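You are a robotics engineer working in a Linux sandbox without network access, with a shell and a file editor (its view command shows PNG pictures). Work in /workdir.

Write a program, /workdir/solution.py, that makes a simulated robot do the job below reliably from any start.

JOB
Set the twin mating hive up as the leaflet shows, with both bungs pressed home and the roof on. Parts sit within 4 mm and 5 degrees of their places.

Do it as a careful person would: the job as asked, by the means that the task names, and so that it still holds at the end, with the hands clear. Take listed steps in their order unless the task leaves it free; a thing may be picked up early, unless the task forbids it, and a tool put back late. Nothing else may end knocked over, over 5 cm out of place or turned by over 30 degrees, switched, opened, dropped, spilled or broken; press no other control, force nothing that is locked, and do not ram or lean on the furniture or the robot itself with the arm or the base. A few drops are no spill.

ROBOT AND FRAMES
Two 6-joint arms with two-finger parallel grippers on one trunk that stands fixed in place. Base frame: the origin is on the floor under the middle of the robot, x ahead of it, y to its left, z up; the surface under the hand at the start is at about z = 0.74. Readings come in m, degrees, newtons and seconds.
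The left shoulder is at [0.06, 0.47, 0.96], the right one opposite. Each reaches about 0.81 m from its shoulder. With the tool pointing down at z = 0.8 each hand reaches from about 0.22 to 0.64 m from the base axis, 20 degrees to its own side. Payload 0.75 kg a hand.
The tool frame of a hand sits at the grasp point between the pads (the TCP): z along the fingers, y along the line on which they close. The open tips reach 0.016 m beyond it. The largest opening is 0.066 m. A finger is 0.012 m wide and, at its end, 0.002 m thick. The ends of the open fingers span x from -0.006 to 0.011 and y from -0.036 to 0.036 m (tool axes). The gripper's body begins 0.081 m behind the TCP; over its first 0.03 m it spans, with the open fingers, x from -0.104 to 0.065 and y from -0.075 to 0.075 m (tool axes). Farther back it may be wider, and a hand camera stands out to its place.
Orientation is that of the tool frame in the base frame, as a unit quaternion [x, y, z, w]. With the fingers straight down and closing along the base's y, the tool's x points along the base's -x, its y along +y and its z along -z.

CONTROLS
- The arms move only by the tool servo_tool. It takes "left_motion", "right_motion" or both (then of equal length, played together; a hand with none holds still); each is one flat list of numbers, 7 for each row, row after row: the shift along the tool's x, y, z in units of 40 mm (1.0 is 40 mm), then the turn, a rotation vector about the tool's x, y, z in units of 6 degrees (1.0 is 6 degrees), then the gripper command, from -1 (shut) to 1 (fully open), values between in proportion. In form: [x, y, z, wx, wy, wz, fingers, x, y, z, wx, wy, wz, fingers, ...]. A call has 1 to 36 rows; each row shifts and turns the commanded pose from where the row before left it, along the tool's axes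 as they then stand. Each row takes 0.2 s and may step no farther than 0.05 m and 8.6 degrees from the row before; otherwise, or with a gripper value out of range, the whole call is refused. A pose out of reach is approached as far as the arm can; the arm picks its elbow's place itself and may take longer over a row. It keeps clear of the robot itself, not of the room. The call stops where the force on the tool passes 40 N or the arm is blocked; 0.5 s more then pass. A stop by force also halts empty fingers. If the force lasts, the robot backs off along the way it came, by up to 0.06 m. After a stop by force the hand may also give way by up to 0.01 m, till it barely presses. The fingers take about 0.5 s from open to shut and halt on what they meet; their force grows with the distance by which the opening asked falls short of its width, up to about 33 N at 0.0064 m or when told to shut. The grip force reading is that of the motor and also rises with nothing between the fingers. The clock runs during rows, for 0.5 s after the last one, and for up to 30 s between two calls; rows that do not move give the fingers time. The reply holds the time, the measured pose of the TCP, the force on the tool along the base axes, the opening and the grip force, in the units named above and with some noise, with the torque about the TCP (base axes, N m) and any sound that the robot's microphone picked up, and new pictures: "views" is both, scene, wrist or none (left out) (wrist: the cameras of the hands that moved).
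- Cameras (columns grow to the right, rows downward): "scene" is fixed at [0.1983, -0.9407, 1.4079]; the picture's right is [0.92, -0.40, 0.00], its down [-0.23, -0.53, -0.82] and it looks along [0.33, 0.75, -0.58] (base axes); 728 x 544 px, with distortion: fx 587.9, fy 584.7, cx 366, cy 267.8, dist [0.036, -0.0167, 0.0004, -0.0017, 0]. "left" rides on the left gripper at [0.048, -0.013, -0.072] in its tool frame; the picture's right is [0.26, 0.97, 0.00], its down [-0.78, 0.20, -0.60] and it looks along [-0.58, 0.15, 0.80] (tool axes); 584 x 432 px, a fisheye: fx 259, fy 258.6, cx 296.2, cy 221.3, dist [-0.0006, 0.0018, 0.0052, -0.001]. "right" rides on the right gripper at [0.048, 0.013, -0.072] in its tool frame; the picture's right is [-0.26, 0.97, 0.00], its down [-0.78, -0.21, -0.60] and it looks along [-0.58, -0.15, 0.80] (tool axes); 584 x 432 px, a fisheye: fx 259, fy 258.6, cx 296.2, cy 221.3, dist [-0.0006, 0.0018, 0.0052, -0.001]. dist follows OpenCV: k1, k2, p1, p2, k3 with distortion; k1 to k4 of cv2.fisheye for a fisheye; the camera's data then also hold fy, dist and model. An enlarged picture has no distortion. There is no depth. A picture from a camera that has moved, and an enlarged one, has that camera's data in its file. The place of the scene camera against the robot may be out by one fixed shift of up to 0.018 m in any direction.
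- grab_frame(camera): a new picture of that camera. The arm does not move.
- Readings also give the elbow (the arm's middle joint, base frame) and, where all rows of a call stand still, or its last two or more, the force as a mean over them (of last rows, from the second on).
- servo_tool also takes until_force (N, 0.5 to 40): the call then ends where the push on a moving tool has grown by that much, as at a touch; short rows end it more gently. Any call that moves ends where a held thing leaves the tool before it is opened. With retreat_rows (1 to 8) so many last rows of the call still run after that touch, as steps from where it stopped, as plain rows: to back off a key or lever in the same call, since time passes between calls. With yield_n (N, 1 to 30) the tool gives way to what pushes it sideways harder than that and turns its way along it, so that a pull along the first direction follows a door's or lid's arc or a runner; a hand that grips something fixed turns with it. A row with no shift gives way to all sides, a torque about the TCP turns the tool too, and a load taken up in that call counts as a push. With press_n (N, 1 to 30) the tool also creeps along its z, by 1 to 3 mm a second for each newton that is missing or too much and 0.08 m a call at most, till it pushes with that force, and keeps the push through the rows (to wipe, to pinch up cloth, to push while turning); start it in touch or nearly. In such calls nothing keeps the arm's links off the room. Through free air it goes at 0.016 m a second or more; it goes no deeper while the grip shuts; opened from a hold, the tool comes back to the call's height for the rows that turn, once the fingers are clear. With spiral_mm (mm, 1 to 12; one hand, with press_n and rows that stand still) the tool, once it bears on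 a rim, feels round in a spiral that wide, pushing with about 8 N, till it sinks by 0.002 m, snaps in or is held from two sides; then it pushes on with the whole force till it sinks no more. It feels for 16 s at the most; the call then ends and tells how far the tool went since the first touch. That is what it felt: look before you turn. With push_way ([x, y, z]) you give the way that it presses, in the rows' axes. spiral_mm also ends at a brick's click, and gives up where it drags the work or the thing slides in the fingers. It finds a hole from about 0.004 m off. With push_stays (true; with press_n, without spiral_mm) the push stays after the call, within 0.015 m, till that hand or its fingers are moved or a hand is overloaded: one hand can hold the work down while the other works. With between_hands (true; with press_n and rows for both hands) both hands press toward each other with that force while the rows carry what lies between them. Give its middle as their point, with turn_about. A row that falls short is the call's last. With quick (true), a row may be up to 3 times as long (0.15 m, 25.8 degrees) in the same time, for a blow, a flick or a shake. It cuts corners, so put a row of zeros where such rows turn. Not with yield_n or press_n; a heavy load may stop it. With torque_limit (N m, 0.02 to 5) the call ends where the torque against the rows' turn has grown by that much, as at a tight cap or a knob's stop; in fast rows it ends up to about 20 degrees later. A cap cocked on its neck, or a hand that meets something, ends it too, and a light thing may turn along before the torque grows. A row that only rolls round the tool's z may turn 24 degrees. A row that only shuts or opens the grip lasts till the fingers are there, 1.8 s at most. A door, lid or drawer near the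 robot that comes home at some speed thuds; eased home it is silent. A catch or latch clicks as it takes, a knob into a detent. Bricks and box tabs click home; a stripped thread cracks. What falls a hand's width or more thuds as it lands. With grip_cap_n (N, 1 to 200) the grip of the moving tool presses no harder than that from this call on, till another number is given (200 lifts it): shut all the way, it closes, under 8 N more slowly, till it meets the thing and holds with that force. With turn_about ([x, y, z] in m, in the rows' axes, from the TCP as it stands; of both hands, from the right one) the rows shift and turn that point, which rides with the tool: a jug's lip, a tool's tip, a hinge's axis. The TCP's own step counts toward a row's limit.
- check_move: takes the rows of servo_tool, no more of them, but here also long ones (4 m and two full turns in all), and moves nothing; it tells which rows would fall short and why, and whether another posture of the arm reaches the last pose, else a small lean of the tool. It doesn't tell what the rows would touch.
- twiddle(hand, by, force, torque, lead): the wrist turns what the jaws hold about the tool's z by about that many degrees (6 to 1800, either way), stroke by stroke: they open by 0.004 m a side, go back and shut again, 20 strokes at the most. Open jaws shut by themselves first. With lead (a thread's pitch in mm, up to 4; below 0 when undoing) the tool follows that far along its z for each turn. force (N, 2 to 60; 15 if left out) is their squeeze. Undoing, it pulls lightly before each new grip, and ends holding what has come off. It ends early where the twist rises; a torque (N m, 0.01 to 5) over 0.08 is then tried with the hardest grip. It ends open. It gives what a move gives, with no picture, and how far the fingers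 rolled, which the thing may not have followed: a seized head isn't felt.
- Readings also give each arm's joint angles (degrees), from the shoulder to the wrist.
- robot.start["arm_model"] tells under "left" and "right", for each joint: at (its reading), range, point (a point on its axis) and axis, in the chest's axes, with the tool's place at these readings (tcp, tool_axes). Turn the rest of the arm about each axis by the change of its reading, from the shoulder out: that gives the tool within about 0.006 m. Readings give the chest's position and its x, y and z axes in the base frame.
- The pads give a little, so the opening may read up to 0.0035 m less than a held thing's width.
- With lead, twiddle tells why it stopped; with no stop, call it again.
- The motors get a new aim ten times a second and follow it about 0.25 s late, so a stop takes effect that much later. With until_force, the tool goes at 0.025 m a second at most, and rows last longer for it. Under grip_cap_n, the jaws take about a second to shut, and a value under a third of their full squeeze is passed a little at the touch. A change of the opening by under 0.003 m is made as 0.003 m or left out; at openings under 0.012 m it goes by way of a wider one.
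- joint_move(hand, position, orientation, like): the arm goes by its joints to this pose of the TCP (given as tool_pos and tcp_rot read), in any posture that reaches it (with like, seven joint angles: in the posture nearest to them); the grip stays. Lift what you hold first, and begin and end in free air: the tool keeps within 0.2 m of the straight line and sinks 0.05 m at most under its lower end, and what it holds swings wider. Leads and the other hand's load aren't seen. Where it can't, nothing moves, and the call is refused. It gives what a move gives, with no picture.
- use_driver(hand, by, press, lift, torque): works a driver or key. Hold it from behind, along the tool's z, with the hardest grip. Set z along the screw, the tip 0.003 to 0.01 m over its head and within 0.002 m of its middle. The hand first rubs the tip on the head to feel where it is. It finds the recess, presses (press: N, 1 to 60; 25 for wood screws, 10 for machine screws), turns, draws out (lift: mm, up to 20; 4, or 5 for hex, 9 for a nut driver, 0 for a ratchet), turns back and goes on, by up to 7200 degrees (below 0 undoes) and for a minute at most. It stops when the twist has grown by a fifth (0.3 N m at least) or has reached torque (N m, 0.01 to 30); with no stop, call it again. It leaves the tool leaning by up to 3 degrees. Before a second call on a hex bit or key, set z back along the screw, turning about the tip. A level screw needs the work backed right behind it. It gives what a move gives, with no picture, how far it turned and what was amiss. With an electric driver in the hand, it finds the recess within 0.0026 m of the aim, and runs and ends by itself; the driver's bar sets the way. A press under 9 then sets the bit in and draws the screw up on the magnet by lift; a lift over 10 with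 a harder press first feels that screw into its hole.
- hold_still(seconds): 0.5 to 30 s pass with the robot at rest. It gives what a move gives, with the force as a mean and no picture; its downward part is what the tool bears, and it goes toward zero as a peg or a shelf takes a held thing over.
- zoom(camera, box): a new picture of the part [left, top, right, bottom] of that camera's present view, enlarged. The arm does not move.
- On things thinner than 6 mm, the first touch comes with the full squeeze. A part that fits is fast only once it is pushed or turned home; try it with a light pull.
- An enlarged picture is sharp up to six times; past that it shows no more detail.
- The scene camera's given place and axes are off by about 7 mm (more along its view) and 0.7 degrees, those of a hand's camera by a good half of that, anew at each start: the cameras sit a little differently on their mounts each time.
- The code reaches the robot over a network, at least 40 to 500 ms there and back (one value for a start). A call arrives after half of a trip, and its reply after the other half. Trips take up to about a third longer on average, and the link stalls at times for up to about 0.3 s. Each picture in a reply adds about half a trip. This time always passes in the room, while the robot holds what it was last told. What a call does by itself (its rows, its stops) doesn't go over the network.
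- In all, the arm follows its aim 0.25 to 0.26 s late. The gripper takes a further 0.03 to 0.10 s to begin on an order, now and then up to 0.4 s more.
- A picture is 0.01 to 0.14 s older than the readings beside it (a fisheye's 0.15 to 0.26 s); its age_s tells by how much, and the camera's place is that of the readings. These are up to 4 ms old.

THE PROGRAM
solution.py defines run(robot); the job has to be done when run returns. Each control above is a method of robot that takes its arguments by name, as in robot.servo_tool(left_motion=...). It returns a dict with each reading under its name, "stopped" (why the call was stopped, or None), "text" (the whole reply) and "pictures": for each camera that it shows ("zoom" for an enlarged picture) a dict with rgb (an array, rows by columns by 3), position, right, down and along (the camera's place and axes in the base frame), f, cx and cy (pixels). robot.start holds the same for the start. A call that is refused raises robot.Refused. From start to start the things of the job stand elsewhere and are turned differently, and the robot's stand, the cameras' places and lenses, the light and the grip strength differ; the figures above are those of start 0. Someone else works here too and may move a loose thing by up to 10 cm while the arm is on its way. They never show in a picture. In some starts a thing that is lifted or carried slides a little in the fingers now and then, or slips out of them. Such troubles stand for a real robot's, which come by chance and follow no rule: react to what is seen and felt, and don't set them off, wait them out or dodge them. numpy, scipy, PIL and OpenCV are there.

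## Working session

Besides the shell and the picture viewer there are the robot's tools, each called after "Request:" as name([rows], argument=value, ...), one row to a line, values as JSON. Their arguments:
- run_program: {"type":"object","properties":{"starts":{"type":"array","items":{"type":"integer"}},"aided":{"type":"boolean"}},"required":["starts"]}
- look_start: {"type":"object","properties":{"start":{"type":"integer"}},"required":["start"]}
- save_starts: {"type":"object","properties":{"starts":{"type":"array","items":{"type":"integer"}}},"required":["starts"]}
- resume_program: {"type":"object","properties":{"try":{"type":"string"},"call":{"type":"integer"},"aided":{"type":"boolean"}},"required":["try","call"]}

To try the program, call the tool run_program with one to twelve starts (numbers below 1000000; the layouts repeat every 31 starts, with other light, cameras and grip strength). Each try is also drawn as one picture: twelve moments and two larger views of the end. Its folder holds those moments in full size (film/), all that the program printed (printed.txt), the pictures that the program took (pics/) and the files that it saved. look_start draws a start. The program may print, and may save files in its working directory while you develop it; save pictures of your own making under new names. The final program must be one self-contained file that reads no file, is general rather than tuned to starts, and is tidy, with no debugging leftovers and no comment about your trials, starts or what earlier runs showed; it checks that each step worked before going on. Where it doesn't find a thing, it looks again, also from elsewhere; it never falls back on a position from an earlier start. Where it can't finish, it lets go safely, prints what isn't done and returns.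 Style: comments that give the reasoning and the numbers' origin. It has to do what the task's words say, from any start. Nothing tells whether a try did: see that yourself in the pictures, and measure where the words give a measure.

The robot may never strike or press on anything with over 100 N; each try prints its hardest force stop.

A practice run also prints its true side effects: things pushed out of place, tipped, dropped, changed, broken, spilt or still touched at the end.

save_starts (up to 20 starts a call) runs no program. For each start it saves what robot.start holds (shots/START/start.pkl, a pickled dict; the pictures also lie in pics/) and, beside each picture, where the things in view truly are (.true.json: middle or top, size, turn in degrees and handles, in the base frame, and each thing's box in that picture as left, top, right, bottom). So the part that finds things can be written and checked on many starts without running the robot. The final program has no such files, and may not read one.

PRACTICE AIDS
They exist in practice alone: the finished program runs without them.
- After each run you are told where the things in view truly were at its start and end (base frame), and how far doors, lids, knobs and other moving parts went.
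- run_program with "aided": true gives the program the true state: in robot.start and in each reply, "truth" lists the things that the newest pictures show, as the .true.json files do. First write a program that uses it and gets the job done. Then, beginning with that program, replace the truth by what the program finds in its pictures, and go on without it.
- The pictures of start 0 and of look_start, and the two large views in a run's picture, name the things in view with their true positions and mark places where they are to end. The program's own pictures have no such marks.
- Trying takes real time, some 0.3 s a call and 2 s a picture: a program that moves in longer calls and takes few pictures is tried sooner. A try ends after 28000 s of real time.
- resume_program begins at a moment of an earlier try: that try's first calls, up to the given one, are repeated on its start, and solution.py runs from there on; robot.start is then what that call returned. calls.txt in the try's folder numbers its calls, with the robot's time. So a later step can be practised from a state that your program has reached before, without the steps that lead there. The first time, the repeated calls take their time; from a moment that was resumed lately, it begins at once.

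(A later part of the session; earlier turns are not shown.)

```bash
cd /workdir && cat src/00_head.py src/10_geometry.py src/20_shapes.py
```

```text
"""Sets up the twin mating hive as its leaflet shows."""

import itertools

import cv2
import numpy as np
from scipy.spatial import ConvexHull
from scipy.spatial.transform import Rotation


# ---------------------------------------------------------------------------------------------
# Rigid motions.  A pose is a 4 x 4 matrix; a small motion is (shift, rotation vector).
# ---------------------------------------------------------------------------------------------

MM = 0.001
DEG = np.pi / 180
UP = np.array([0.0, 0.0, 1.0])


def unit(v):
    v = np.asarray(v, float)
    return v / np.maximum(np.linalg.norm(v, axis=-1, keepdims=True), 1e-12)


def pose(R=None, p=None):
    """A pose, or a stack of poses, from rotations and places."""
    R = np.eye(3) if R is None else np.asarray(R, float)
    p = np.zeros(3) if p is None else np.asarray(p, float)
    M = np.zeros(np.broadcast_shapes(R.shape[:-2], p.shape[:-1]) + (4, 4))
    M[..., :3, :3], M[..., :3, 3], M[..., 3, 3] = R, p, 1
    return M


def turn(axis, angle):
    """Rotation(s) about the x (0), y (1) or z (2) axis."""
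    c, s = np.cos(angle), np.sin(angle)
    R = np.zeros(np.shape(angle) + (3, 3))
    i, j = (axis + 1) % 3, (axis + 2) % 3
    R[..., axis, axis], R[..., i, i], R[..., j, j], R[..., i, j], R[..., j, i] = 1, c, c, -s, s
    return R


def shift(x=0.0, y=0.0, z=0.0):
    return pose(p=(x, y, z))


def standing(x, y, z, yaw):
    """The pose of an upright thing."""
    return pose(turn(2, yaw), np.stack(np.broadcast_arrays(x, y, z), -1))


def yaw_of(M):
    return np.arctan2(M[..., 1, 0], M[..., 0, 0])


def wrap(angle):
    return (angle + np.pi) % (2 * np.pi) - np.pi


def inverse(M):
    R = np.swapaxes(M[..., :3, :3], -1, -2)
    return pose(R, -(R @ M[..., :3, 3:])[..., 0])


def apply(M, points):
    return points @ np.swapaxes(M[..., :3, :3], -1, -2) + M[..., None, :3, 3].reshape(
        M.shape[:-2] + (1,) * (np.ndim(points) > 1) + (3,))


def motion(d):
    """The pose that a shift and a rotation vector describe."""
    d = np.asarray(d, float)
    return pose(Rotation.from_rotvec(d[..., 3:]).as_matrix(), d[..., :3])


def difference(A, B):
    """The motion, in A's own axes, that takes A to B."""
    D = inverse(A) @ B
    return np.concatenate([D[..., :3, 3], Rotation.from_matrix(D[..., :3, :3]).as_rotvec()], -1)


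def gap(A, B):
    """Distance and angle between two poses."""
    d = difference(A, B)
    return np.linalg.norm(d[..., :3], axis=-1), np.linalg.norm(d[..., 3:], axis=-1)


def blend(A, B, fractions):
    """Poses on the straight way from A to B."""
    return A @ motion(np.outer(fractions, difference(A, B)))


def skew(v):
    return np.cross(np.eye(3), v)


def adjoint(M):
    """Turns a small motion in M's own axes into the same motion in the base frame."""
    R = M[:3, :3]
    return np.block([[R, skew(M[:3, 3]) @ R], [np.zeros((3, 3)), R]])


# ---------------------------------------------------------------------------------------------
# The things' shapes, as unions of convex pieces.  All sizes are in mm; they were measured by
# fitting the pieces' edges to enlarged pictures taken from several sides.
# ---------------------------------------------------------------------------------------------

TABLE_Z = 0.74
BENCH, GREEN, WOOD, BROWN, CORK, WAX, WHITE, YELLOW, SLATE, METAL, DARK, HOLE, OTHER = range(13)


def block(x0, x1, y0, y1, z0, z1, paint, bevel=(0, 0)):
    """A box; bevel takes so much off its upper edges at x0 and at x1."""
    side = [(x0, z0), (x1, z0), (x0, z1 - bevel[0]), (x0 + bevel[0], z1),
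            (x1, z1 - bevel[1]), (x1 - bevel[1], z1)]
    return prism(side, y0, y1, paint)


def prism(outline, y0, y1, paint):
    """A convex outline in x and z, drawn out along y."""
    return [(np.array([(x, y, z) for x, z in outline for y in (y0, y1)], float), paint)]


def drum(rings, paint, sides=24):
    """A round piece from its (radius, height) rings."""
    angles = np.arange(sides) * 2 * np.pi / sides
    return [(np.array([(r * np.cos(a), r * np.sin(a), z) for r, z in rings for a in angles]), paint)]


def mirrored(pieces, axes):
    """The pieces together with their mirror images along the named axes."""
    for axis in axes:
        flip = np.where(np.arange(3) == "xyz".index(axis), -1, 1)
        pieces = pieces + [(corners * flip, paint) for corners, paint in pieces]
    return pieces


def shifted(pieces, x):
    return [(corners + [x, 0, 0], paint) for corners, paint in pieces]


class Shape:
    """Convex pieces, prepared for ray casting, for edge matching and for distance queries."""

    def __init__(self, pieces, solid=None):
        planes, owner, paints, points, tangents, ranks = [], [], [], [], [], []
        for index, (corners, paint) in enumerate(pieces):
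            hull = ConvexHull(corners)
            faces = hull.equations[np.unique(hull.equations.round(4) + 0.0, axis=0, return_index=True)[1]]
            corners = corners[hull.vertices]
            on = abs(corners @ faces[:, :3].T + faces[:, 3]) < 1e-3
            # Two corners that share two faces span an edge; it gets a point every millimetre.
            for i, j in zip(*np.nonzero(np.triu(on.astype(int) @ on.T >= 2, 1))):
                a, b = sorted((tuple(corners[i]), tuple(corners[j])))
                count = max(1, round(np.linalg.norm(np.subtract(b, a))))
                points.append(a + np.outer((np.arange(count) + 0.5) / count, np.subtract(b, a)))
                tangents += [unit(np.subtract(b, a))] * count
            planes.append(faces)
            owner += [index] * len(faces)
            paints += [paint] * len(faces)
        planes, points, tangents = np.vstack(planes), np.vstack(points), np.array(tangents)
        self.normals, self.offsets = planes[:, :3], -planes[:, 3] * MM
        self.owner, self.paints = np.array(owner), np.array(paints)
        self.starts = np.flatnonzero(np.diff(self.owner, prepend=-1))
        # Edge points that lie buried between pieces can never be seen.
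        across = unit(np.cross(tangents, [0.48, 0.6, 0.64]))
        ring = [np.cos(a) * across + np.sin(a) * np.cross(tangents, across) for a in np.arange(8) * np.pi / 4]
        exposed = ~np.all([self.contains((points + 0.2 * d) * MM) for d in ring], axis=0)
        keep = np.sort(np.unique(points[exposed].round(1), axis=0, return_index=True)[1])
        self.points, self.tangents = points[exposed][keep] * MM, tangents[exposed][keep]
        # Golden-ratio ranks: the points below any rank lie evenly along every edge.
        self.ranks = np.arange(len(keep)) * 0.6180339887 % 1
        every = np.vstack([corners for corners, _ in pieces]) * MM
        self.low, self.high = every.min(0), every.max(0)
        self.centre, self.radius = (self.low + self.high) / 2, np.linalg.norm(self.high - self.low) / 2
        self.corners = np.array(list(itertools.product(*zip(self.low, self.high))))
        solid = [corners * MM for corners, _ in solid or pieces]
        self.box_middles = np.array([(c.max(0) + c.min(0)) / 2 for c in solid], np.float32)
        self.box_halves = np.array([(c.max(0) - c.min(0)) / 2 for c in solid], np.float32)

    def contains(self, points):
        outside = points @ self.normals.T - self.offsets
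        return (np.maximum.reduceat(outside, self.starts, axis=1) < 0).any(1)

    def cast(self, origin, rays):
        """Inverse distance (0 for a miss) and face of the first hit of rays from one origin.

        The inverse distance to a plane is linear in the ray, so one product gives them all: a
        ray is inside a piece behind its last front plane and before its first back plane.
        """
        room = self.offsets - self.normals @ origin
        room[abs(room) < 1e-9] = 1e-9
        front = room < 0
        seen = np.add.reduceat(front, self.starts)[self.owner] > 0
        slopes = (self.normals / room[:, None]).astype(np.float32)
        rays = rays.astype(np.float32).T
        faces, backs = np.flatnonzero(front), np.flatnonzero(~front & seen)
        if not len(faces):
            return np.zeros(rays.shape[1]), np.zeros(rays.shape[1], int)
        first = np.flatnonzero(np.diff(self.owner[faces], prepend=-1))
        back_first = np.flatnonzero(np.diff(self.owner[backs], prepend=-1))
        entries, exits = slopes[faces] @ rays, slopes[backs] @ rays
        best, face = np.zeros(rays.shape[1], np.float32), np.zeros(rays.shape[1], int)
        for a, b, c, d in zip(first, [*first[1:], len(faces)], back_first, [*back_first[1:], len(backs)]):
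            enter = entries[a:b].min(0)
            hit = np.flatnonzero((enter > best) & (enter > exits[c:d].max(0)))
            best[hit], face[hit] = enter[hit], faces[a + entries[a:b, hit].argmin(0)]
        return best, face

    def distance(self, points):
        """Distance of points from the thing's solid boxes; negative inside."""
        best = np.full(len(points), np.inf, np.float32)
        points = np.ascontiguousarray(points.T, np.float32)
        for middle, half in zip(self.box_middles, self.box_halves):
            beyond = abs(points - middle[:, None]) - half[:, None]
            outside = np.sqrt((np.maximum(beyond, 0) ** 2).sum(0))
            np.minimum(best, outside + np.minimum(beyond.max(0), 0), out=best)
        return best


# The hive's frame: x along its length, the front with the entrances towards -y, z = 0 below.
FRAME_SLOTS, FEEDER_SLOTS = (-57.5, -22.5, 22.5, 57.5), (-94.5, 94.5)
ENTRANCES, COVER_PLACES = (-60, 60), (-61.5, 61.5)
FLOOR, LEDGE, RIM = 10, 104, 115


def make_shapes():
    runner = block(21, 26, -76, -72, FLOOR, 42, METAL) + block(16, 26, -78.5, -76, FLOOR, 42, METAL)
    liner = (block(3.5, 134, 60, 67, FLOOR, LEDGE, WOOD) + block(110.2, 134, 60, 67, LEDGE, RIM, WOOD, (2, 0))
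             + sum((block(a, b, 60, 67, LEDGE, RIM, WOOD, (2, 2))
                    for a, b in ((3.5, 10.8), (34.2, 45.8), (69.2, 78.8))), []))
    floor = block(-134, 134, -92, 72, 0, FLOOR, GREEN)
    ends = mirrored(block(122, 134, -60, 60, FLOOR, RIM, GREEN) + block(134, 149, -60, 60, 86, 100, GREEN), "x")
    hive = Shape(
        floor + ends + mirrored(liner, "xy") + mirrored(shifted(mirrored(runner, "x"), ENTRANCES[1]), "x")
        + mirrored(block(-134, 134, 67, 72, FLOOR, RIM, GREEN) + block(-3.5, 3.5, 64, 67, FLOOR, RIM, WOOD), "y"),
        floor + ends + mirrored(block(-134, 134, 60, 72, FLOOR, RIM, GREEN), "y")
        + mirrored(shifted(mirrored(block(16, 26, -78.5, -72, FLOOR, 42, METAL), "x"), ENTRANCES[1]), "x"))

    top_bar = block(-66, 66, -11, 11, 83, 90, WOOD)
    frame = Shape(top_bar + block(-49, 49, -7, 7, 0, 6, WOOD) + block(-49, 49, -1, 1, 6, 83, WAX)
                  + mirrored(block(49, 55, -8.5, 8.5, 0, 83, WOOD), "x"))

    lugs = mirrored(block(52, 66, -15, 15, 73, 80, WHITE), "x")
    feeder = Shape(lugs + block(-52, 52, -16, 16, 0, 2.5, WHITE) + mirrored(block(-52, 52, 13.5, 16, 2.5, 80, WHITE), "y")
                   + mirrored(block(49.5, 52, -13.5, 13.5, 2.5, 80, WHITE), "x"),
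                   lugs + block(-52, 52, -16, 16, 0, 80, WHITE))

    # The slide's back lies in y = 0; its tab stands out towards -y.
    tab = block(-6, 6, -23.5, -3, 37, 54.5, YELLOW)
    slide = Shape(tab + block(-20, 20, -3, 0, 26, 55, YELLOW)
                  + mirrored(prism([(13, 0), (18, 0), (20, 2), (20, 26), (13, 26)], -3, 0, YELLOW), "x")
                  + sum((block(-13, 13, -3, 0, z, z + 3.1, YELLOW) for z in (4.3, 11.55, 18.8)), []),
                  tab + block(-20, 20, -3, 0, 0, 55, YELLOW))

    board = block(-61.2, 61.2, -70.5, 70.5, 4.4, 10, WOOD) + mirrored(block(40, 52, -50, 50, 10, 23.5, WOOD), "x")
    return {
        "hive": hive, "frame": frame, "feeder": feeder, "slide": slide,
        "divider": Shape(block(-63.5, 63.5, -3, 3, 0, 104, BROWN)),
        "cover": Shape(board + drum([(15.5, 9.9), (15.5, 10.05)], HOLE), board),
        "bung": Shape(drum([(15.5, 0), (17.5, 18), (16.7, 19)], CORK)),
        "roof": Shape(block(-145, 145, -83, 83, 0, 45, GREEN) + block(-145, 145, -83, 83, 45, 47, SLATE)
                      + block(-60, 60, -10, 10, 47, 69, WOOD)),
        "rack": Shape(block(-69, 69, -98, 98, 0, 8, BROWN) + mirrored(block(56, 68, 78, 90, 8, 85, BROWN), "xy")
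                      + mirrored(block(56, 68, -90, 90, 85, 97, BROWN), "x")),
        "divider stand": Shape(block(-50, 50, -20, 20, 0, 8, BROWN) + mirrored(block(-35, 35, 3.5, 11, 8, 30, BROWN), "y")),
        "slide stand": Shape(block(-41, 41, -30, 30, 0, 8, BROWN) + mirrored(
            block(19.5, 27.5, -22, 22, 8, 30, BROWN) + block(32.5, 40.5, -22, 22, 8, 30, BROWN), "x")),
    }
```

```bash
cd /workdir && cat dev/kin0.py dev/util.py dump.py mont.py; cat solution.py
```

```text
import numpy as np, pickle, time
from scipy.spatial.transform import Rotation as Rot
def Rz(a): c,s=np.cos(a),np.sin(a); return np.array([[c,-s,0],[s,c,0],[0,0,1.]])
def Ry(a): c,s=np.cos(a),np.sin(a); return np.array([[c,0,s],[0,1,0],[-s,0,c]])
def Rx(a): c,s=np.cos(a),np.sin(a); return np.array([[1,0,0],[0,c,-s],[0,s,c]])
def T(R=np.eye(3),p=(0,0,0)):
    M=np.eye(4);M[:3,:3]=R;M[:3,3]=p;return M
SG={'left':-1,'right':1}
L1,A1,L2,L3=np.hypot(.3,.05955),np.arctan2(.05955,.3),0.3,0.1997
def th(r,h):
    q=np.radians(r[h+'_joint angles']);s=SG[h]
    return np.array([s*q[0],q[1],q[3],s*q[4],q[5],s*q[6]])
def q7(t,h):
    s=SG[h];t=np.degrees(t);return [float(v) for v in (s*t[0],t[1],0,t[2],s*t[3],t[4],s*t[5])]
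def fk(t,h):
    S=np.array([.06,-.47*SG[h],.96]);R=Rz(t[0])
    p=S+R@Ry(t[1]+A1)[:,2]*L1;R=R@Ry(t[1]+t[2]);p=p+R[:,2]*L2
    R=R@Rz(t[3])@Ry(t[4])@Rz(t[5]);return T(R,p+R[:,2]*L3)
def ik(M,h):
    S=np.array([.06,-.47*SG[h],.96]);w=M[:3,3]-M[:3,2]*L3-S
    d=np.linalg.norm(w);c=(d*d-L1*L1-L2*L2)/(2*L1*L2)
    if abs(c)>1:return None
    e=np.arccos(c);t0=np.arctan2(w[1],w[0])
    t1=np.arctan2(np.hypot(w[0],w[1]),w[2])-np.arctan2(L2*np.sin(e),L1+L2*np.cos(e))-A1;t2=e+A1
    W=(Rz(t0)@Ry(t1+t2)).T@M[:3,:3]
    return np.array([t0,t1,t2,np.arctan2(W[1,2],W[0,2]),np.arccos(W[2,2]),np.arctan2(W[2,1],-W[2,0])])
def pose(r,h): return T(Rot.from_quat(r[h+'_tcp_rot']).as_matrix(),r[h+'_tool_pos'])
def rows(path,g):
    out=[]
    for A,B in zip(path[:-1],path[1:]):
        D=np.linalg.inv(A)@B
        out.append(list(D[:3,3]/.04)+list(np.degrees(Rot.from_matrix(D[:3,:3]).as_rotvec())/6)+[g])
    return out
class Bot:
    def __init__(s,robot):
        s.robot=robot;s.r=robot.start;s.cmd={h:pose(s.r,h) for h in SG};s.g={h:1. for h in SG};s.log=[];s.pics=[]
    def play(s,h,path,**k):
        R=rows([s.cmd[h]]+path,s.g[h])
        for i in range(0,len(R),36):
            s.r=s.robot.servo_tool(**{h+'_motion':[float(x) for r in R[i:i+36] for x in r]},**k)
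            if s.r['stopped']:print('STOP',s.r['stopped']);break
        s.cmd[h]=path[-1];s.log.append((h,path[-1],{k:v for k,v in s.r.items() if k!='pictures'}))
    def joint(s,h,t1,**k):
        t0=ik(s.cmd[h],h);n=2
        while True:
            path=[fk(t0+(t1-t0)*u,h) for u in np.linspace(0,1,n+1)]
            R=np.array(rows(path,0))
            if np.linalg.norm(R[:,:3],axis=1).max()<1.1 and np.linalg.norm(R[:,3:6],axis=1).max()<1.35:break
            n+=1
        s.play(h,path[1:]+[path[-1]],**k)
    def line(s,h,M,step=.03,**k):
        A=s.cmd[h];rv=Rot.from_matrix(A[:3,:3].T@M[:3,:3]).as_rotvec()
        n=max(1,int(np.ceil(max(np.linalg.norm(M[:3,3]-A[:3,3])/step,np.degrees(np.linalg.norm(rv))/7))))
        s.play(h,[T(A[:3,:3]@Rot.from_rotvec(rv*u).as_matrix(),A[:3,3]+u*(M[:3,3]-A[:3,3])) for u in np.linspace(0,1,n+1)[1:]],**k)
    def pic(s,cam,box=None,tag=''):
        if box is None: r=s.robot.grab_frame(camera=cam);p=r['pictures'][cam]
        else:
            W,H=(728,544) if cam=='scene' else (584,432);box=np.array(box,float)
            box[[0,2]]+=max(0,-box[0])-max(0,box[2]-W);box[[1,3]]+=max(0,-box[1])-max(0,box[3]-H);box=np.clip(box,0,[W,H,W,H])
            r=s.robot.zoom(camera=cam,box=[int(round(b)) for b in box]);p=r['pictures']['zoom']
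        p=dict(p);p.update(cam=cam,box=box,tag=tag,truth=r.get('truth'),r={k:v for k,v in s.r.items() if k!='pictures'});s.pics.append(p);return p
    def save(s): pickle.dump((s.log,s.pics),open('data.pkl','wb'))
def proj0(p,X):
    c=(np.asarray(X)-p['position'])@np.array([p['right'],p['down'],p['along']]).T
    return np.stack([p['cx']+p['f']*c[...,0]/c[...,2],p['cy']+p['f']*c[...,1]/c[...,2]],-1),c[...,2]
def look(h,target,dist,az,el,roll=0):
    """tool pose whose camera looks at target from direction az/el (deg)"""
    s=SG[h];Rc=np.array([[-.26*s,.97,0],[-.78,-.205*s,-.6],[-.58,-.15*s,.8]]).T
    Rc=Rot.from_matrix(Rc).as_matrix();C=T(Rc,[.048,.013*s,-.072])
    az,el=np.radians([az,el]);d=np.array([np.cos(az)*np.cos(el),np.sin(az)*np.cos(el),-np.sin(el)])
    right=np.array([-np.sin(az),np.cos(az),0]);R=np.stack([right,np.cross(d,right),d],1)@Rz(np.radians(roll))
    return T(R,np.asarray(target)-d*dist)@np.linalg.inv(C)
import pickle,numpy as np,json,glob,os
from PIL import Image
def mont(ims,out,cols,scale=1):
    import cv2
    if scale!=1: ims=[cv2.resize(i,None,fx=scale,fy=scale,interpolation=cv2.INTER_AREA if scale<1 else cv2.INTER_CUBIC) for i in ims]
    h=max(i.shape[0] for i in ims);w=max(i.shape[1] for i in ims)
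    M=np.zeros((h*((len(ims)+cols-1)//cols),w*min(cols,len(ims)),3),np.uint8)
    for k,i in enumerate(ims):M[k//cols*h:k//cols*h+i.shape[0],k%cols*w:k%cols*w+i.shape[1]]=i
    Image.fromarray(M).save(out)
def load(png):
    p=json.load(open(png[:-4]+'.json'));p={k:np.array(v) if isinstance(v,list) else v for k,v in p.items()}
    p['rgb']=np.array(Image.open(png).convert('RGB'));return p
import json,sys,glob
for s in sys.argv[1:]:
    seen={}
    for c in ['scene','left','right']:
        for t in json.load(open(f'shots/{s}/pics/000_{c}.true.json'))['things']:
            seen[(t['name'],tuple(t['centre']))]=t
    cam=json.load(open(f'shots/{s}/pics/000_scene.json'))
    print('== start',s,cam['position'],cam['f'])
    for k in sorted(seen):
        t=seen[k]
        print('  %-20s'%t['name'],t['centre'],t['size'],'yaw',t['yaw'],'tilt',t['tilt'],t['foot_top_z'],{a:b for a,b in t.items() if a not in('name','centre','size','yaw','tilt','foot_top_z','box')})
import sys
from PIL import Image
def mont(files,out,cols=2,scale=1.0):
    ims=[Image.open(f).convert('RGB') for f in files]
    w=int(max(i.width for i in ims)*scale);h=int(max(i.height for i in ims)*scale)
    rows=(len(ims)+cols-1)//cols
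    M=Image.new('RGB',(w*cols,h*rows))
    for k,i in enumerate(ims):
        M.paste(i.resize((int(i.width*scale),int(i.height*scale)),Image.LANCZOS),((k%cols)*w,(k//cols)*h))
    M.save(out)
if __name__=='__main__':
    mont(sys.argv[4:],sys.argv[1],int(sys.argv[2]),float(sys.argv[3]))
import sys;sys.path.insert(0,'/workdir/dev')
from kin0 import *
def run(robot):
    b=Bot(robot)
    park={h:np.radians([-70*SG[h],-20,110,0,70,0]) for h in SG}
    for h in SG: b.joint(h,park[h])
    p=b.pic('scene');tr=p['truth'];h='right';o='left'
    # the gripper seen from outside, at several rolls
    for k,(roll,g) in enumerate([(0,1),(90,1),(-90,1),(45,0),(170,-1),(90,-1)]):
        M=T(Rz(np.radians(40))@Ry(np.pi)@Rz(np.radians(roll)),[.42,-.3,.95]);b.g[h]=g
        b.joint(h,ik(M,h));b.play(h,[M]*3)
        uv,z=proj0(p,M[:3,3]+[0,0,.07]);rad=.12*p['f']/z
        b.pic('scene',[uv[0]-rad*4/3,uv[1]-rad,uv[0]+rad*4/3,uv[1]+rad],'hand')
        b.pic(h,[196,141,396,301],'finger');b.pic(h,[0,0,584,432],'finger')
    b.g[h]=1
    for t in tr:
        if t['name']=='cork bung' and t['centre'][0]<.6:
            M=look(h,t['centre'],.16,20,30);up=M.copy();up[2,3]=.95;print(M[:3,3])
            b.joint(h,ik(up,h));b.line(h,M);b.pic(h,[246,171,346,271],'bung');b.line(h,up)
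    b.joint(h,park[h])
    b.save()
```

```bash
cd /workdir && python dump.py 0 1 && cat dev/dims.py dev/fing.py
```

```text
== start 0 [0.1983, -0.9407, 1.4079] 587.9
  cork bung            [0.563, -0.297, 0.749] [0.035, 0.035, 0.019] yaw -156.0 tilt 0 [0.74, 0.759] {}
  cork bung            [0.64, -0.279, 0.749] [0.035, 0.035, 0.019] yaw -169.0 tilt 0 [0.74, 0.759] {}
  divider              [0.355, 0.252, 0.8] [0.127, 0.006, 0.104] yaw 0.0 tilt 0 [0.748, 0.852] {}
  inner cover          [0.324, -0.194, 0.752] [0.122, 0.141, 0.024] yaw 1.0 tilt 0 [0.74, 0.763] {}
  inner cover          [0.343, 0.035, 0.752] [0.122, 0.141, 0.024] yaw 10.0 tilt 0 [0.74, 0.763] {}
  mating hive roof     [0.436, -0.508, 0.775] [0.29, 0.166, 0.07] yaw 10.0 tilt 0 [0.74, 0.81] {}
  mini feeder          [0.373, 0.373, 0.78] [0.132, 0.032, 0.08] yaw -30.0 tilt 0 [0.74, 0.82] {}
  mini feeder          [0.525, 0.022, 0.78] [0.132, 0.032, 0.08] yaw -8.0 tilt 0 [0.74, 0.82] {}
  mini frame           [0.53, 0.113, 0.799] [0.132, 0.022, 0.09] yaw 0.0 tilt 0 [0.754, 0.844] {}
  mini frame           [0.53, 0.161, 0.799] [0.132, 0.022, 0.09] yaw 0.0 tilt 0 [0.754, 0.844] {}
  mini frame           [0.53, 0.209, 0.799] [0.132, 0.022, 0.09] yaw 0.0 tilt 0 [0.754, 0.844] {}
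  mini frame           [0.53, 0.257, 0.799] [0.132, 0.022, 0.09] yaw 0.0 tilt 0 [0.754, 0.844] {}
  queen guard slide    [0.279, -0.362, 0.744] [0.04, 0.024, 0.055] yaw -120.0 tilt 64 [0.722, 0.767] {}
  queen guard slide    [0.375, -0.311, 0.758] [0.04, 0.024, 0.055] yaw 58.0 tilt 102 [0.738, 0.778] {}
  twin mating hive     [0.577, -0.148, 0.797] [0.298, 0.164, 0.115] yaw -179.0 tilt 0 [0.74, 0.855] {}
== start 1 [-0.1728, -0.8714, 1.9322] 732.5
  cork bung            [0.415, -0.334, 0.749] [0.035, 0.035, 0.019] yaw -167.0 tilt 0 [0.74, 0.759] {}
  divider              [0.355, 0.252, 0.8] [0.127, 0.006, 0.104] yaw 0.0 tilt 0 [0.748, 0.852] {}
  inner cover          [0.308, -0.001, 0.752] [0.122, 0.141, 0.024] yaw 174.0 tilt 0 [0.74, 0.763] {}
  inner cover          [0.332, -0.182, 0.752] [0.122, 0.141, 0.024] yaw 0.0 tilt 0 [0.74, 0.763] {}
  mating hive roof     [0.417, -0.534, 0.775] [0.29, 0.166, 0.07] yaw -82.0 tilt 0 [0.74, 0.81] {}
  mini feeder          [0.342, 0.178, 0.78] [0.132, 0.032, 0.08] yaw -32.0 tilt 0 [0.74, 0.82] {}
  mini feeder          [0.456, 0.392, 0.78] [0.132, 0.032, 0.08] yaw -158.0 tilt 0 [0.74, 0.82] {}
  mini frame           [0.53, 0.113, 0.799] [0.132, 0.022, 0.09] yaw 0.0 tilt 0 [0.754, 0.844] {}
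  mini frame           [0.53, 0.161, 0.799] [0.132, 0.022, 0.09] yaw 0.0 tilt 0 [0.754, 0.844] {}
  mini frame           [0.53, 0.209, 0.799] [0.132, 0.022, 0.09] yaw 0.0 tilt 0 [0.754, 0.844] {}
  mini frame           [0.53, 0.257, 0.799] [0.132, 0.022, 0.09] yaw 0.0 tilt 0 [0.754, 0.844] {}
  queen guard slide    [0.519, -0.266, 0.744] [0.04, 0.024, 0.055] yaw -12.0 tilt 64 [0.722, 0.767] {}
  queen guard slide    [0.571, -0.315, 0.744] [0.04, 0.024, 0.055] yaw 144.0 tilt 64 [0.722, 0.767] {}
  twin mating hive     [0.493, -0.088, 0.797] [0.298, 0.164, 0.115] yaw -90.0 tilt 0 [0.74, 0.855] {}
"""dev tool: fit dimensions of box models to pictures"""
import numpy as np,cv2,pickle
from scipy.optimize import least_squares
from kin0 import *
from util import *
def mir(bs,ax):
    out=[]
    for b in bs:
        c=list(b);c[2*ax],c[2*ax+1]=-b[2*ax+1],-b[2*ax];out+=[b,tuple(c)]
    return out
D=dict(hx=134,hy=72,hb=92,hf=10,hz=115,ho=67,hi=59,hl=103,he=122,cx=149,cy=58,c0=88,c1=100,
 g=3.5,t1=10,t2=34,t3=42,t4=66,t5=74,t6=110,tz=115,
 ch=62,cw0=20.5,cw1=24,cl0=15,cd=4,cd1=7,cz=42,
 dx=63.5,dy=3,dz=104,sx=50,sy=20,sz=8,jx=35,jy0=3.5,jy1=11,jz=30,
 fx=66,fy=11,fz=90,ft=81,fs0=49,fs1=54,fsy=9,fb=5,fby=5,
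 ex=53,ey=16,ez=80,ew=2,lx=66,ly=14,lz=73,
 vx=61,vy=70.5,v0=4,v1=10,bx0=41,bx1=53,by=50,bz=23.5,
 rx=145,ry=83,rz=48,rm=46,ax=55,ay=10,az=70,
 kx=68,ky=96,kz=8,px0=56,px1=68,py0=78,py1=90,pz=85,qz=95,
 ux=20,uy=3,uz=55,tx=6,ty=24,tz0=37,tz1=53,wx=13,w0=4,w1=6.5,w2=11,w3=14,w4=18.5,w5=21,w6=25.5,
 nx=40,ny=30,nz=8,mx0=20,mx1=28,mx2=32,mx3=40,my=20,mz=30)
def models(d):
    globals().update({'_'+k:v for k,v in d.items()});m={}
    m['hive']=[(-_hx,_hx,-_hb,_hy,0,_hf,0)]+mir([(-_hx,_hx,_ho,_hy,_hf,_hz,0)],1)+mir([(_he,_hx,-_hi,_hi,_hf,_hz,0),(_hx,_cx,-_cy,_cy,_c0,_c1,0)],0)\
      +mir(mir([(_g,_hx,_hi,_ho,_hf,_hl,1),(_g,_t1,_hi,_ho,_hl,_tz,1),(_t2,_t3,_hi,_ho,_hl,_tz,1),(_t4,_t5,_hi,_ho,_hl,_tz,1),(_t6,_hx,_hi,_ho,_hl,_hz,1)],0),1)\
      +mir([(_ch+_cw0,_ch+_cw1,-_hy-_cd,-_hy,_hf,_cz,2),(_ch-_cw1,_ch-_cw0,-_hy-_cd,-_hy,_hf,_cz,2),(_ch+_cl0,_ch+_cw1,-_hy-_cd1,-_hy-_cd,_hf,_cz,2),(_ch-_cw1,_ch-_cl0,-_hy-_cd1,-_hy-_cd,_hf,_cz,2)],0)
    m['divider']=[(-_dx,_dx,-_dy,_dy,0,_dz,3)]
    m['dstand']=[(-_sx,_sx,-_sy,_sy,0,_sz,4)]+mir([(-_jx,_jx,_jy0,_jy1,_sz,_jz,4)],1)
    m['frame']=[(-_fx,_fx,-_fy,_fy,_ft,_fz,1),(-_fs0,_fs0,-_fby,_fby,0,_fb,1),(-_fs0,_fs0,-1,1,_fb,_ft,5)]+mir([(_fs0,_fs1,-_fsy,_fsy,0,_ft,1)],0)
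    m['feeder']=[(-_ex,_ex,-_ey,_ey,0,2,6)]+mir([(-_ex,_ex,_ey-_ew,_ey,2,_ez,6)],1)+mir([(_ex-_ew,_ex,-_ey+_ew,_ey-_ew,2,_ez,6),(_ex,_lx,-_ly,_ly,_lz,_ez,6)],0)
    m['cover']=[(-_vx,_vx,-_vy,_vy,_v0,_v1,1)]+mir([(_bx0,_bx1,-_by,_by,_v1,_bz,7)],0)
    m['roof']=[(-_rx,_rx,-_ry,_ry,0,_rm,0),(-_rx,_rx,-_ry,_ry,_rm,_rz,2),(-_ax,_ax,-_ay,_ay,_rz,_az,1)]
    m['rack']=[(-_kx,_kx,-_ky,_ky,0,_kz,4)]+mir(mir([(_px0,_px1,_py0,_py1,_kz,_pz,4)],1)+[(_px0,_px1,-_py1,_py1,_pz,_qz,4)],0)
    m['slide']=[(-_ux,_ux,-_uy,0,_w6,_uz,8),(-_tx,_tx,-_ty,-_uy,_tz0,_tz1,8)]+mir([(_wx,_ux,-_uy,0,0,_w6,8)],0)+[(-_wx,_wx,-_uy,0,a,b,8) for a,b in((_w0,_w1),(_w2,_w3),(_w4,_w5))]
    m['sstand']=[(-_nx,_nx,-_ny,_ny,0,_nz,4)]+mir([(_mx0,_mx1,-_my,_my,_nz,_mz,4),(_mx2,_mx3,-_my,_my,_nz,_mz,4)],0)
    return {k:np.array(v,float) for k,v in m.items()}
def samples(B,step=1.5):
    """returns box idx, weights (n,3) in [0,1] between lo and hi, axis"""
    lo,hi=B[:,0:6:2],B[:,1:6:2];I=[];W=[];A=[]
    for i in range(len(B)):
        for a in range(3):
            n=max(1,int((hi[i,a]-lo[i,a])/step));b,c=(a+1)%3,(a+2)%3
            for u in(0,1):
                for v in(0,1):
                    w=np.zeros((n,3));w[:,a]=(np.arange(n)+.5)/n;w[:,b]=u;w[:,c]=v;I+=[i]*n;W.append(w);A+=[a]*n
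    I,W,A=np.array(I),np.vstack(W),np.array(A);P=lo[I]+W*(hi[I]-lo[I]);E=np.eye(3);mats=[];offs=[]
    for u,v in((1,1),(1,-1),(-1,-1),(-1,1)):
        o=u*E[(A+1)%3]+v*E[(A+2)%3];Q=P+.05*o;ins=((Q[:,None]>lo)&(Q[:,None]<hi)).all(2)
        mats.append(np.where(ins.any(1),B[ins.argmax(1),6],-1));offs.append(o)
    mats=np.array(mats);n=(mats>=0).sum(0);mx=mats.max(0);mn=np.where(mats<0,99,mats).min(0)
    out=sum(o*(m<0)[:,None] for o,m in zip(offs,mats));ok=(n==1)|(n==3)|((n==2)&(mx!=mn))
    return I[ok],W[ok],A[ok],out[ok]/np.maximum(1e-9,np.linalg.norm(out[ok],axis=1))[:,None],n[ok]
def pts(B,I,W): return (B[I,0:6:2]+W*(B[I,1:6:2]-B[I,0:6:2]))/1000
def xf(M,P): return P@M[:3,:3].T+M[:3,3]
def camT(p): return T(Rot.from_matrix(np.array([p['right'],p['down'],p['along']]).T).as_matrix(),p['position'])
def pr(p,C,X):
    c=(X-C[:3,3])@C[:3,:3];return np.stack([p['cx']+p['f']*c[:,0]/c[:,2],p['cy']+p['f']*c[:,1]/c[:,2]],1)
def blocked(X,o,objs,m):
    bl=np.zeros(len(X),bool)
    for k,M in objs:
        Mi=np.linalg.inv(M);P=xf(Mi,X);d=xf(Mi,o[None])-P;B=m[k]/1000
        with np.errstate(all='ignore'):
            a=(B[None,:,0:6:2]-P[:,None])/d[:,None];b=(B[None,:,1:6:2]-P[:,None])/d[:,None]
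        t0=np.minimum(a,b).max(2);t1=np.maximum(a,b).min(2);bl|=((t1>t0)&(t1>0)&(t0<1)).any(1)
    return bl
def dpose(v): return T(Rot.from_rotvec(v[3:]).as_matrix(),v[:3])
NM={'twin mating hive':'hive','divider':'divider','mini frame':'frame','mini feeder':'feeder','inner cover':'cover','mating hive roof':'roof','queen guard slide':'slide'}
def objects(truth):
    o=[]
    for t in truth:
        k=NM.get(t['name'])
        if not k: continue
        c=np.array(t['centre']);R=Rz(np.radians(t['yaw']))
        if k=='slide':
            R=R@Rx(np.radians(t['tilt']));o.append((k,T(R,c-R@[0,-.012,.0275])));continue
        c[2]=t['foot_top_z'][0]
        if k=='hive':c+=R@[0,.01,0]
        o.append((k,T(R,c)))
        if k=='divider':
            o.append(('dstand',T(p=c-[0,0,.008])));o.append(('rack',T(p=c+[.175,-.067,-.008])));o.append(('sstand',T(p=c+[-.025,-.557,-.008])))
    return o
def visible(p,C,objs,m,S,j):
    k,M=objs[j];I,W,A,out,n=S[k];X=xf(M,pts(m[k],I,W));uv=pr(p,C,X);H,Wd=p['rgb'].shape[:2]
    ok=np.flatnonzero((uv>8).all(1)&(uv<[Wd-8,H-8]).all(1)&((X-C[:3,3])@C[:3,2]>.02))
    ok=ok[~blocked(X[ok]+.0001*out[ok]@M[:3,:3].T,C[:3,3],objs,m)]
    t=pr(p,C,X[ok]+1e-4*M[:3,:3].T[A[ok]])-uv[ok];t/=np.linalg.norm(t,axis=1)[:,None]+1e-12
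    return ok,uv[ok],np.stack([-t[:,1],t[:,0]],1)
def search(img,uv,nn,R):
    s=np.arange(-R-1,R+1.01,.5);tt=np.stack([nn[:,1],-nn[:,0]],1)
    pr_=sum(cv2.remap(img,*[(uv[:,k,None]+nn[:,k,None]*s+tt[:,k,None]*a-OFF).astype(np.float32) for k in(0,1)],cv2.INTER_LINEAR) for a in(-1.5,0,1.5))/3
    g=np.linalg.norm(pr_[:,2:]-pr_[:,:-2],axis=2);s=s[1:-1]
    pk=(g[:,1:-1]>=g[:,2:])&(g[:,1:-1]>g[:,:-2]);sc=pk*np.minimum(g[:,1:-1],12)*np.exp(-.5*(s[1:-1]/(R*.6))**2);i=sc.argmax(1)+1;r=np.arange(len(i))
    a,b,c=g[r,i-1],g[r,i],g[r,i+1];return s[i]+.5*np.clip(.5*(a-c)/(a-2*b+c-1e-9),-1,1),np.where(sc.max(1)>0,b,0)
OFF=.5
def overlay(p,C,objs,m,sc=2):
    S={k:samples(m[k],.5) for k in {k for k,_ in objs}};im=cv2.resize(p['rgb'],None,fx=sc,fy=sc,interpolation=cv2.INTER_CUBIC)
    for j in range(len(objs)):
        ok,uv,nn=visible(p,C,objs,m,S,j);u=(uv*sc).astype(int);im[u[:,1],u[:,0]]=(0,255,255) if j%2 else (255,0,255)
    return im
def fit(views,worlds,cams,d,free,Rs,only=None,objsig=(.001,.01)):
    """views: (pic, world key, cam key, optional mask)."""
    for R in Rs:
        m=models(d);S={k:samples(m[k]) for k in m};obs=[]
        for p,w,c in views:
            img=cv2.GaussianBlur(p['rgb'].astype(np.float32),(0,0),.8)
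            for j,(k,M) in enumerate(worlds[w]):
                if (only and k not in only) or (p.get('only') and k not in p['only']):continue
                ok,uv,nn=visible(p,cams[c],worlds[w],m,S,j)
                if 'mask' in p:
                    g=~p['mask'][uv[:,1].astype(int),uv[:,0].astype(int)];ok,uv,nn=ok[g],uv[g],nn[g]
                if len(ok)<10:continue
                dist=np.linalg.norm(M[:3,3]-cams[c][:3,3]);Rp=max(2,round(R*p['f']/dist/1000))
                s,g=search(img,uv,nn,Rp);gd=g>1.2
                obs.append((p,w,c,j,k,S[k][0][ok][gd],S[k][1][ok][gd],(uv+nn*s[:,None])[gd],nn[gd],np.minimum(g[gd]/5,1)*np.where(S[k][4][ok][gd]==3,.5,1),dist/p['f']*1000))
        ck=sorted({o[2] for o in obs});ok_=sorted({(o[1],o[3]) for o in obs});nf=len(free);N=nf+6*len(ck)+6*len(ok_)
        def res(o,m,C,M): return ((pr(o[0],C,xf(M,pts(m[o[4]],o[5],o[6])))-o[7])*o[8]).sum(1)*o[10]
        ms=[models({**d,k:d[k]+.01}) for k in free];Js=[];rs=[];ws=[]
        for o in obs:
            C,M=cams[o[2]],worlds[o[1]][o[3]][1];r=res(o,m,C,M);J=np.zeros((len(r),N),np.float32)
            for i in range(nf):
                if not np.array_equal(ms[i][o[4]],m[o[4]]):J[:,i]=(res(o,ms[i],C,M)-r)/.01
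            for a in range(6):
                e=np.eye(6)[a]*1e-6;J[:,nf+6*ck.index(o[2])+a]=(res(o,m,C@dpose(e),M)-r)/1e-6
                J[:,nf+6*len(ck)+6*ok_.index((o[1],o[3]))+a]=(res(o,m,C,M@dpose(e))-r)/1e-6
            Js.append(J);rs.append(r);ws.append(o[9])
        J,r,w0=np.vstack(Js).astype(float),np.concatenate(rs),np.concatenate(ws)
        sig=[3]*nf+[.02,.02,.02,.05,.05,.05]*len(ck)
        for w,j in ok_:
            k=worlds[w][j][0];sig+=[.001]*3+[.03]*3 if k=='slide' else [objsig[0]*(5 if k in('rack','sstand') else 1)]*2+[1e-6,1e-6,1e-6,objsig[1]]
        x=np.zeros(N)
        for it in range(8):
            e=r+J@x;w=w0/(1+(e/max(.25,R/4))**2)**2/10/max(.25,R/4)**2
            x=-np.linalg.solve(J.T@(J*w[:,None])+np.diag(1/np.array(sig)**2),J.T@(w*r))
        for i,k in enumerate(free):d[k]+=x[i]
        for i,c in enumerate(ck):cams[c]=cams[c]@dpose(x[nf+6*i:][:6])
        for i,(w_,j) in enumerate(ok_):worlds[w_][j]=(worlds[w_][j][0],worlds[w_][j][1]@dpose(x[nf+6*len(ck)+6*i:][:6]))
        print('R',R,'n',len(r),'med',np.round(np.median(abs(e)),3),'inl',np.round((abs(e)<.4).mean(),2))
from dims import *
np.set_printoptions(precision=2,suppress=True,linewidth=200)
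def prj(p,c):
    if p.get('model')=='fisheye':
        r=np.hypot(c[:,0],c[:,1]);t=np.arctan2(r,c[:,2]);k=p['dist'];s=t*(1+k[0]*t**2+k[1]*t**4+k[2]*t**6+k[3]*t**8)/r
        return np.stack([p['cx']+p['f']*c[:,0]*s,p['cy']+p['fy']*c[:,1]*s],1)
    return np.stack([p['cx']+p['f']*c[:,0]/c[:,2],p['cy']+p['f']*c[:,1]/c[:,2]],1)
V=[];mounts={}
for s in range(20):
    r=pickle.load(open(f'../shots/{s}/start.pkl','rb'))
    for h in SG:
        p=r['pictures'][h];mounts[s,h]=np.linalg.inv(pose(r,h))@camT(p);V.append((p,(s,h),r[h+'_grip_width']))
        if h=='right':print(s,mounts[s,h][:3,3]*1000,mounts[s,h][:3,2],mounts[s,'left'][:3,3]*1000,p['f'],p['cx'],p['cy'],p['rgb'].shape,p.get('model'),r['pictures']['scene']['rgb'].shape,r['pictures']['scene'].get('model'))
for s,f in((12,'006_start12'),(8,'007_start8')):
    for p in pickle.load(open(f'../runs/{f}/data.pkl','rb'))[1]:
        if p['tag']=='finger' and p['f']>200 and p['r'][p['cam']+'_grip_width']>.01:V.append((p,(s,p['cam']),p['r'][p['cam']+'_grip_width']))
def cp(k,X,w,sg): return xf(np.linalg.inv(mounts[k]),X*[1,sg,1]+[0,sg*w/2,0])
p=[v[0] for v in V if v[1]==(8,'right') and v[0]['f']>600][0]
pt={(.066,-1):[(78,219),(106,271),(57,583),(0,257)],(.066,1):[(540,102),(544,165),(583,233),(583,104)],(.033,-1):[(185,192),(208,248),(181,583),(0,313)],(.033,1):[(416,133),(425,197),(569,583),(583,166)]}
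def verts(x): return np.array([x[0:3],x[3:6],[x[6],x[7],-40],[x[8],x[9],-15]])/1000
def f(x):
    o=[x[10:13]/2.5,[x[2]-16]]
    for (w,sg),U in pt.items():
        u=prj(p,cp((8,'right'),verts(x),w,sg)+x[10:13]/1000);U=np.array(U,float);o+=[(u[:2]-U[:2]).ravel()]
        for a,b in((1,2),(0,3)):
            d=u[b]-u[a];e=U[b]-u[a];o.append([(d[0]*e[1]-d[1]*e[0])/np.linalg.norm(d)])
    return np.concatenate(o)
s=least_squares(f,[6,0,16,-6,0,16,-20,0,20,15,0,0,0]);x=s.x[:10];print(s.x,s.fun)
def S(x):
    v=verts(x);a=np.linspace(.1,.9,14)[:,None];return [v[0]+a*(v[1]-v[0]),v[1]+np.linspace(.03,.8,25)[:,None]*(v[2]-v[1]),v[0]+np.linspace(.05,.8,25)[:,None]*(v[3]-v[0])]
off={k:np.zeros(6) for k in mounts}
def U(p,k,w,x,o): return np.vstack([prj(p,xf(dpose(o),cp(k,X,w,sg))) for sg in(-1,1) for X in S(x)])
def N(u):
    i=np.cumsum([14,25,25,14,25]);t=np.vstack([np.gradient(a,axis=0) for a in np.split(u,i)]);t/=np.linalg.norm(t,axis=1)[:,None]
    return np.stack([-t[:,1],t[:,0]],1)*np.repeat([-1,-1,1,1,1,-1],[14,25,25]*2)[:,None]
for k in mounts:
    p,_,w=[v for v in V if v[1]==k][0];g=cv2.GaussianBlur(np.log(p['rgb'].max(2).astype(np.float32)+5),(0,0),1.5);u=U(p,k,w,x,off[k]);n=N(u);best=[]
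    rng=np.random.default_rng(0);mu=np.zeros(3);sd=np.ones(3)*.004
    for it in range(5):
        H=mu+rng.normal(size=(250,3))*sd;sc=[]
        for h in H:
            u=U(p,k,w,x,np.r_[h,0,0,0]);a=(u+n*3).astype(int).clip(0,431+np.array([152,0]));b=(u-n*3).astype(int).clip(0,431+np.array([152,0]));sc.append(np.clip(g[a[:,1],a[:,0]]-g[b[:,1],b[:,0]],-.3,.3).sum())
        E=H[np.argsort(sc)[-20:]];mu,sd=E.mean(0),E.std(0)*1.3
    off[k][:3]=mu
keys=list(mounts)
for R in (4,3,2,2):
    obs=[]
    for p,k,w in V:
        u=U(p,k,w,x,off[k]);n=N(u);ok=(u>6).all(1)&(u<np.array(p['rgb'].shape[1::-1])-6).all(1);s,g=search(cv2.GaussianBlur(p['rgb'].astype(np.float32),(0,0),.8),u,n,R*max(1,p['f']/300));obs.append((u+n*s[:,None],n,ok&(g>3)))
    def f(z,tt=False):
        o=[]
        for (p,k,w),(u,n,ok) in zip(V,obs):
            r=((U(p,k,w,z[:10],z[10+6*keys.index(k):][:6])-u)*n).sum(1)[ok]*300/p['f'];o.append(np.arcsinh(r*3)/3)
        if tt:return o
        return np.concatenate(o+[(z[10:].reshape(-1,6)/[.0025,.0025,.0025,.004,.004,.004]).ravel()])
    z=np.r_[x,np.concatenate([off[k] for k in keys])];r=f(z);sc=np.r_[[1e-3]*10,[1e-6]*(len(z)-10)]
    for it in range(2):
        r=f(z);J=np.stack([(f(z+np.eye(len(z))[i]*sc[i])-r)/sc[i] for i in range(len(z))],1);z=z-np.linalg.lstsq(J,r,rcond=None)[0]
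    x=z[:10];off={k:z[10+6*i:][:6] for i,k in enumerate(keys)};print(x,np.array([np.median(abs(a)) for a in f(z,1)]))
O=np.array(list(off.values()));print(O.std(0)*1000,O.mean(0)*1000);print(O[:12]*1000)
```

View /workdir/start0/pics/000_scene.png

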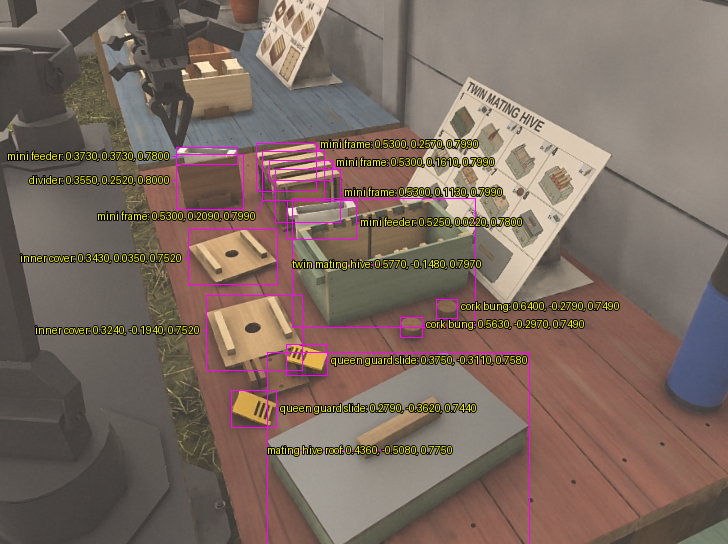

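```bash
cd /workdir && ls runs/003_start0/* runs/004_start1/* v | head -100
```

```text
runs/003_start0/calls.txt
runs/003_start0/film.png
runs/003_start0/printed.txt
runs/003_start0/solution.py
runs/004_start1/calls.txt
runs/004_start1/film.png
runs/004_start1/printed.txt
runs/004_start1/solution.py

runs/003_start0/film:
00_0s.png
01_0s.png
02_0s.png
03_6s.png
04_6s.png
05_6s.png
06_6s.png
07_6s.png
08_6s.png
09_7s.png
10_7s.png
11_7s.png

runs/003_start0/pics:
000_left.json
000_left.png
000_right.json
000_right.png
000_scene.json
000_scene.png
001_zoom.json
001_zoom.png
002_zoom.json
002_zoom.png
003_zoom.json
003_zoom.png
004_zoom.json
004_zoom.png
005_zoom.json
005_zoom.png
006_zoom.json
006_zoom.png
007_zoom.json
007_zoom.png
008_zoom.json
008_zoom.png
009_zoom.json
009_zoom.png
011_zoom.json
011_zoom.png
012_zoom.json
012_zoom.png

runs/004_start1/film:
00_0s.png
01_0s.png
02_6s.png
03_6s.png
04_11s.png
05_11s.png
06_16s.png
07_16s.png
08_22s.png
09_22s.png
10_22s.png
11_22s.png

runs/004_start1/pics:
000_left.json
000_left.png
000_right.json
000_right.png
000_scene.json
000_scene.png
021_zoom.json
021_zoom.png
022_zoom.json
022_zoom.png
023_zoom.json
023_zoom.png
024_zoom.json
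024_zoom.png
025_zoom.json
025_zoom.png
026_right.json
026_right.png
027_zoom.json
027_zoom.png
028_zoom.json
028_zoom.png
029_zoom.json
029_zoom.png
030_zoom.json
030_zoom.png
031_zoom.json
031_zoom.png
032_zoom.json
032_zoom.png

v:
```

```bash
cd /workdir && python mont.py v/a.png 3 0.8 runs/003_start0/pics/00[1-9]_zoom.png
```

```text
(no output)
```

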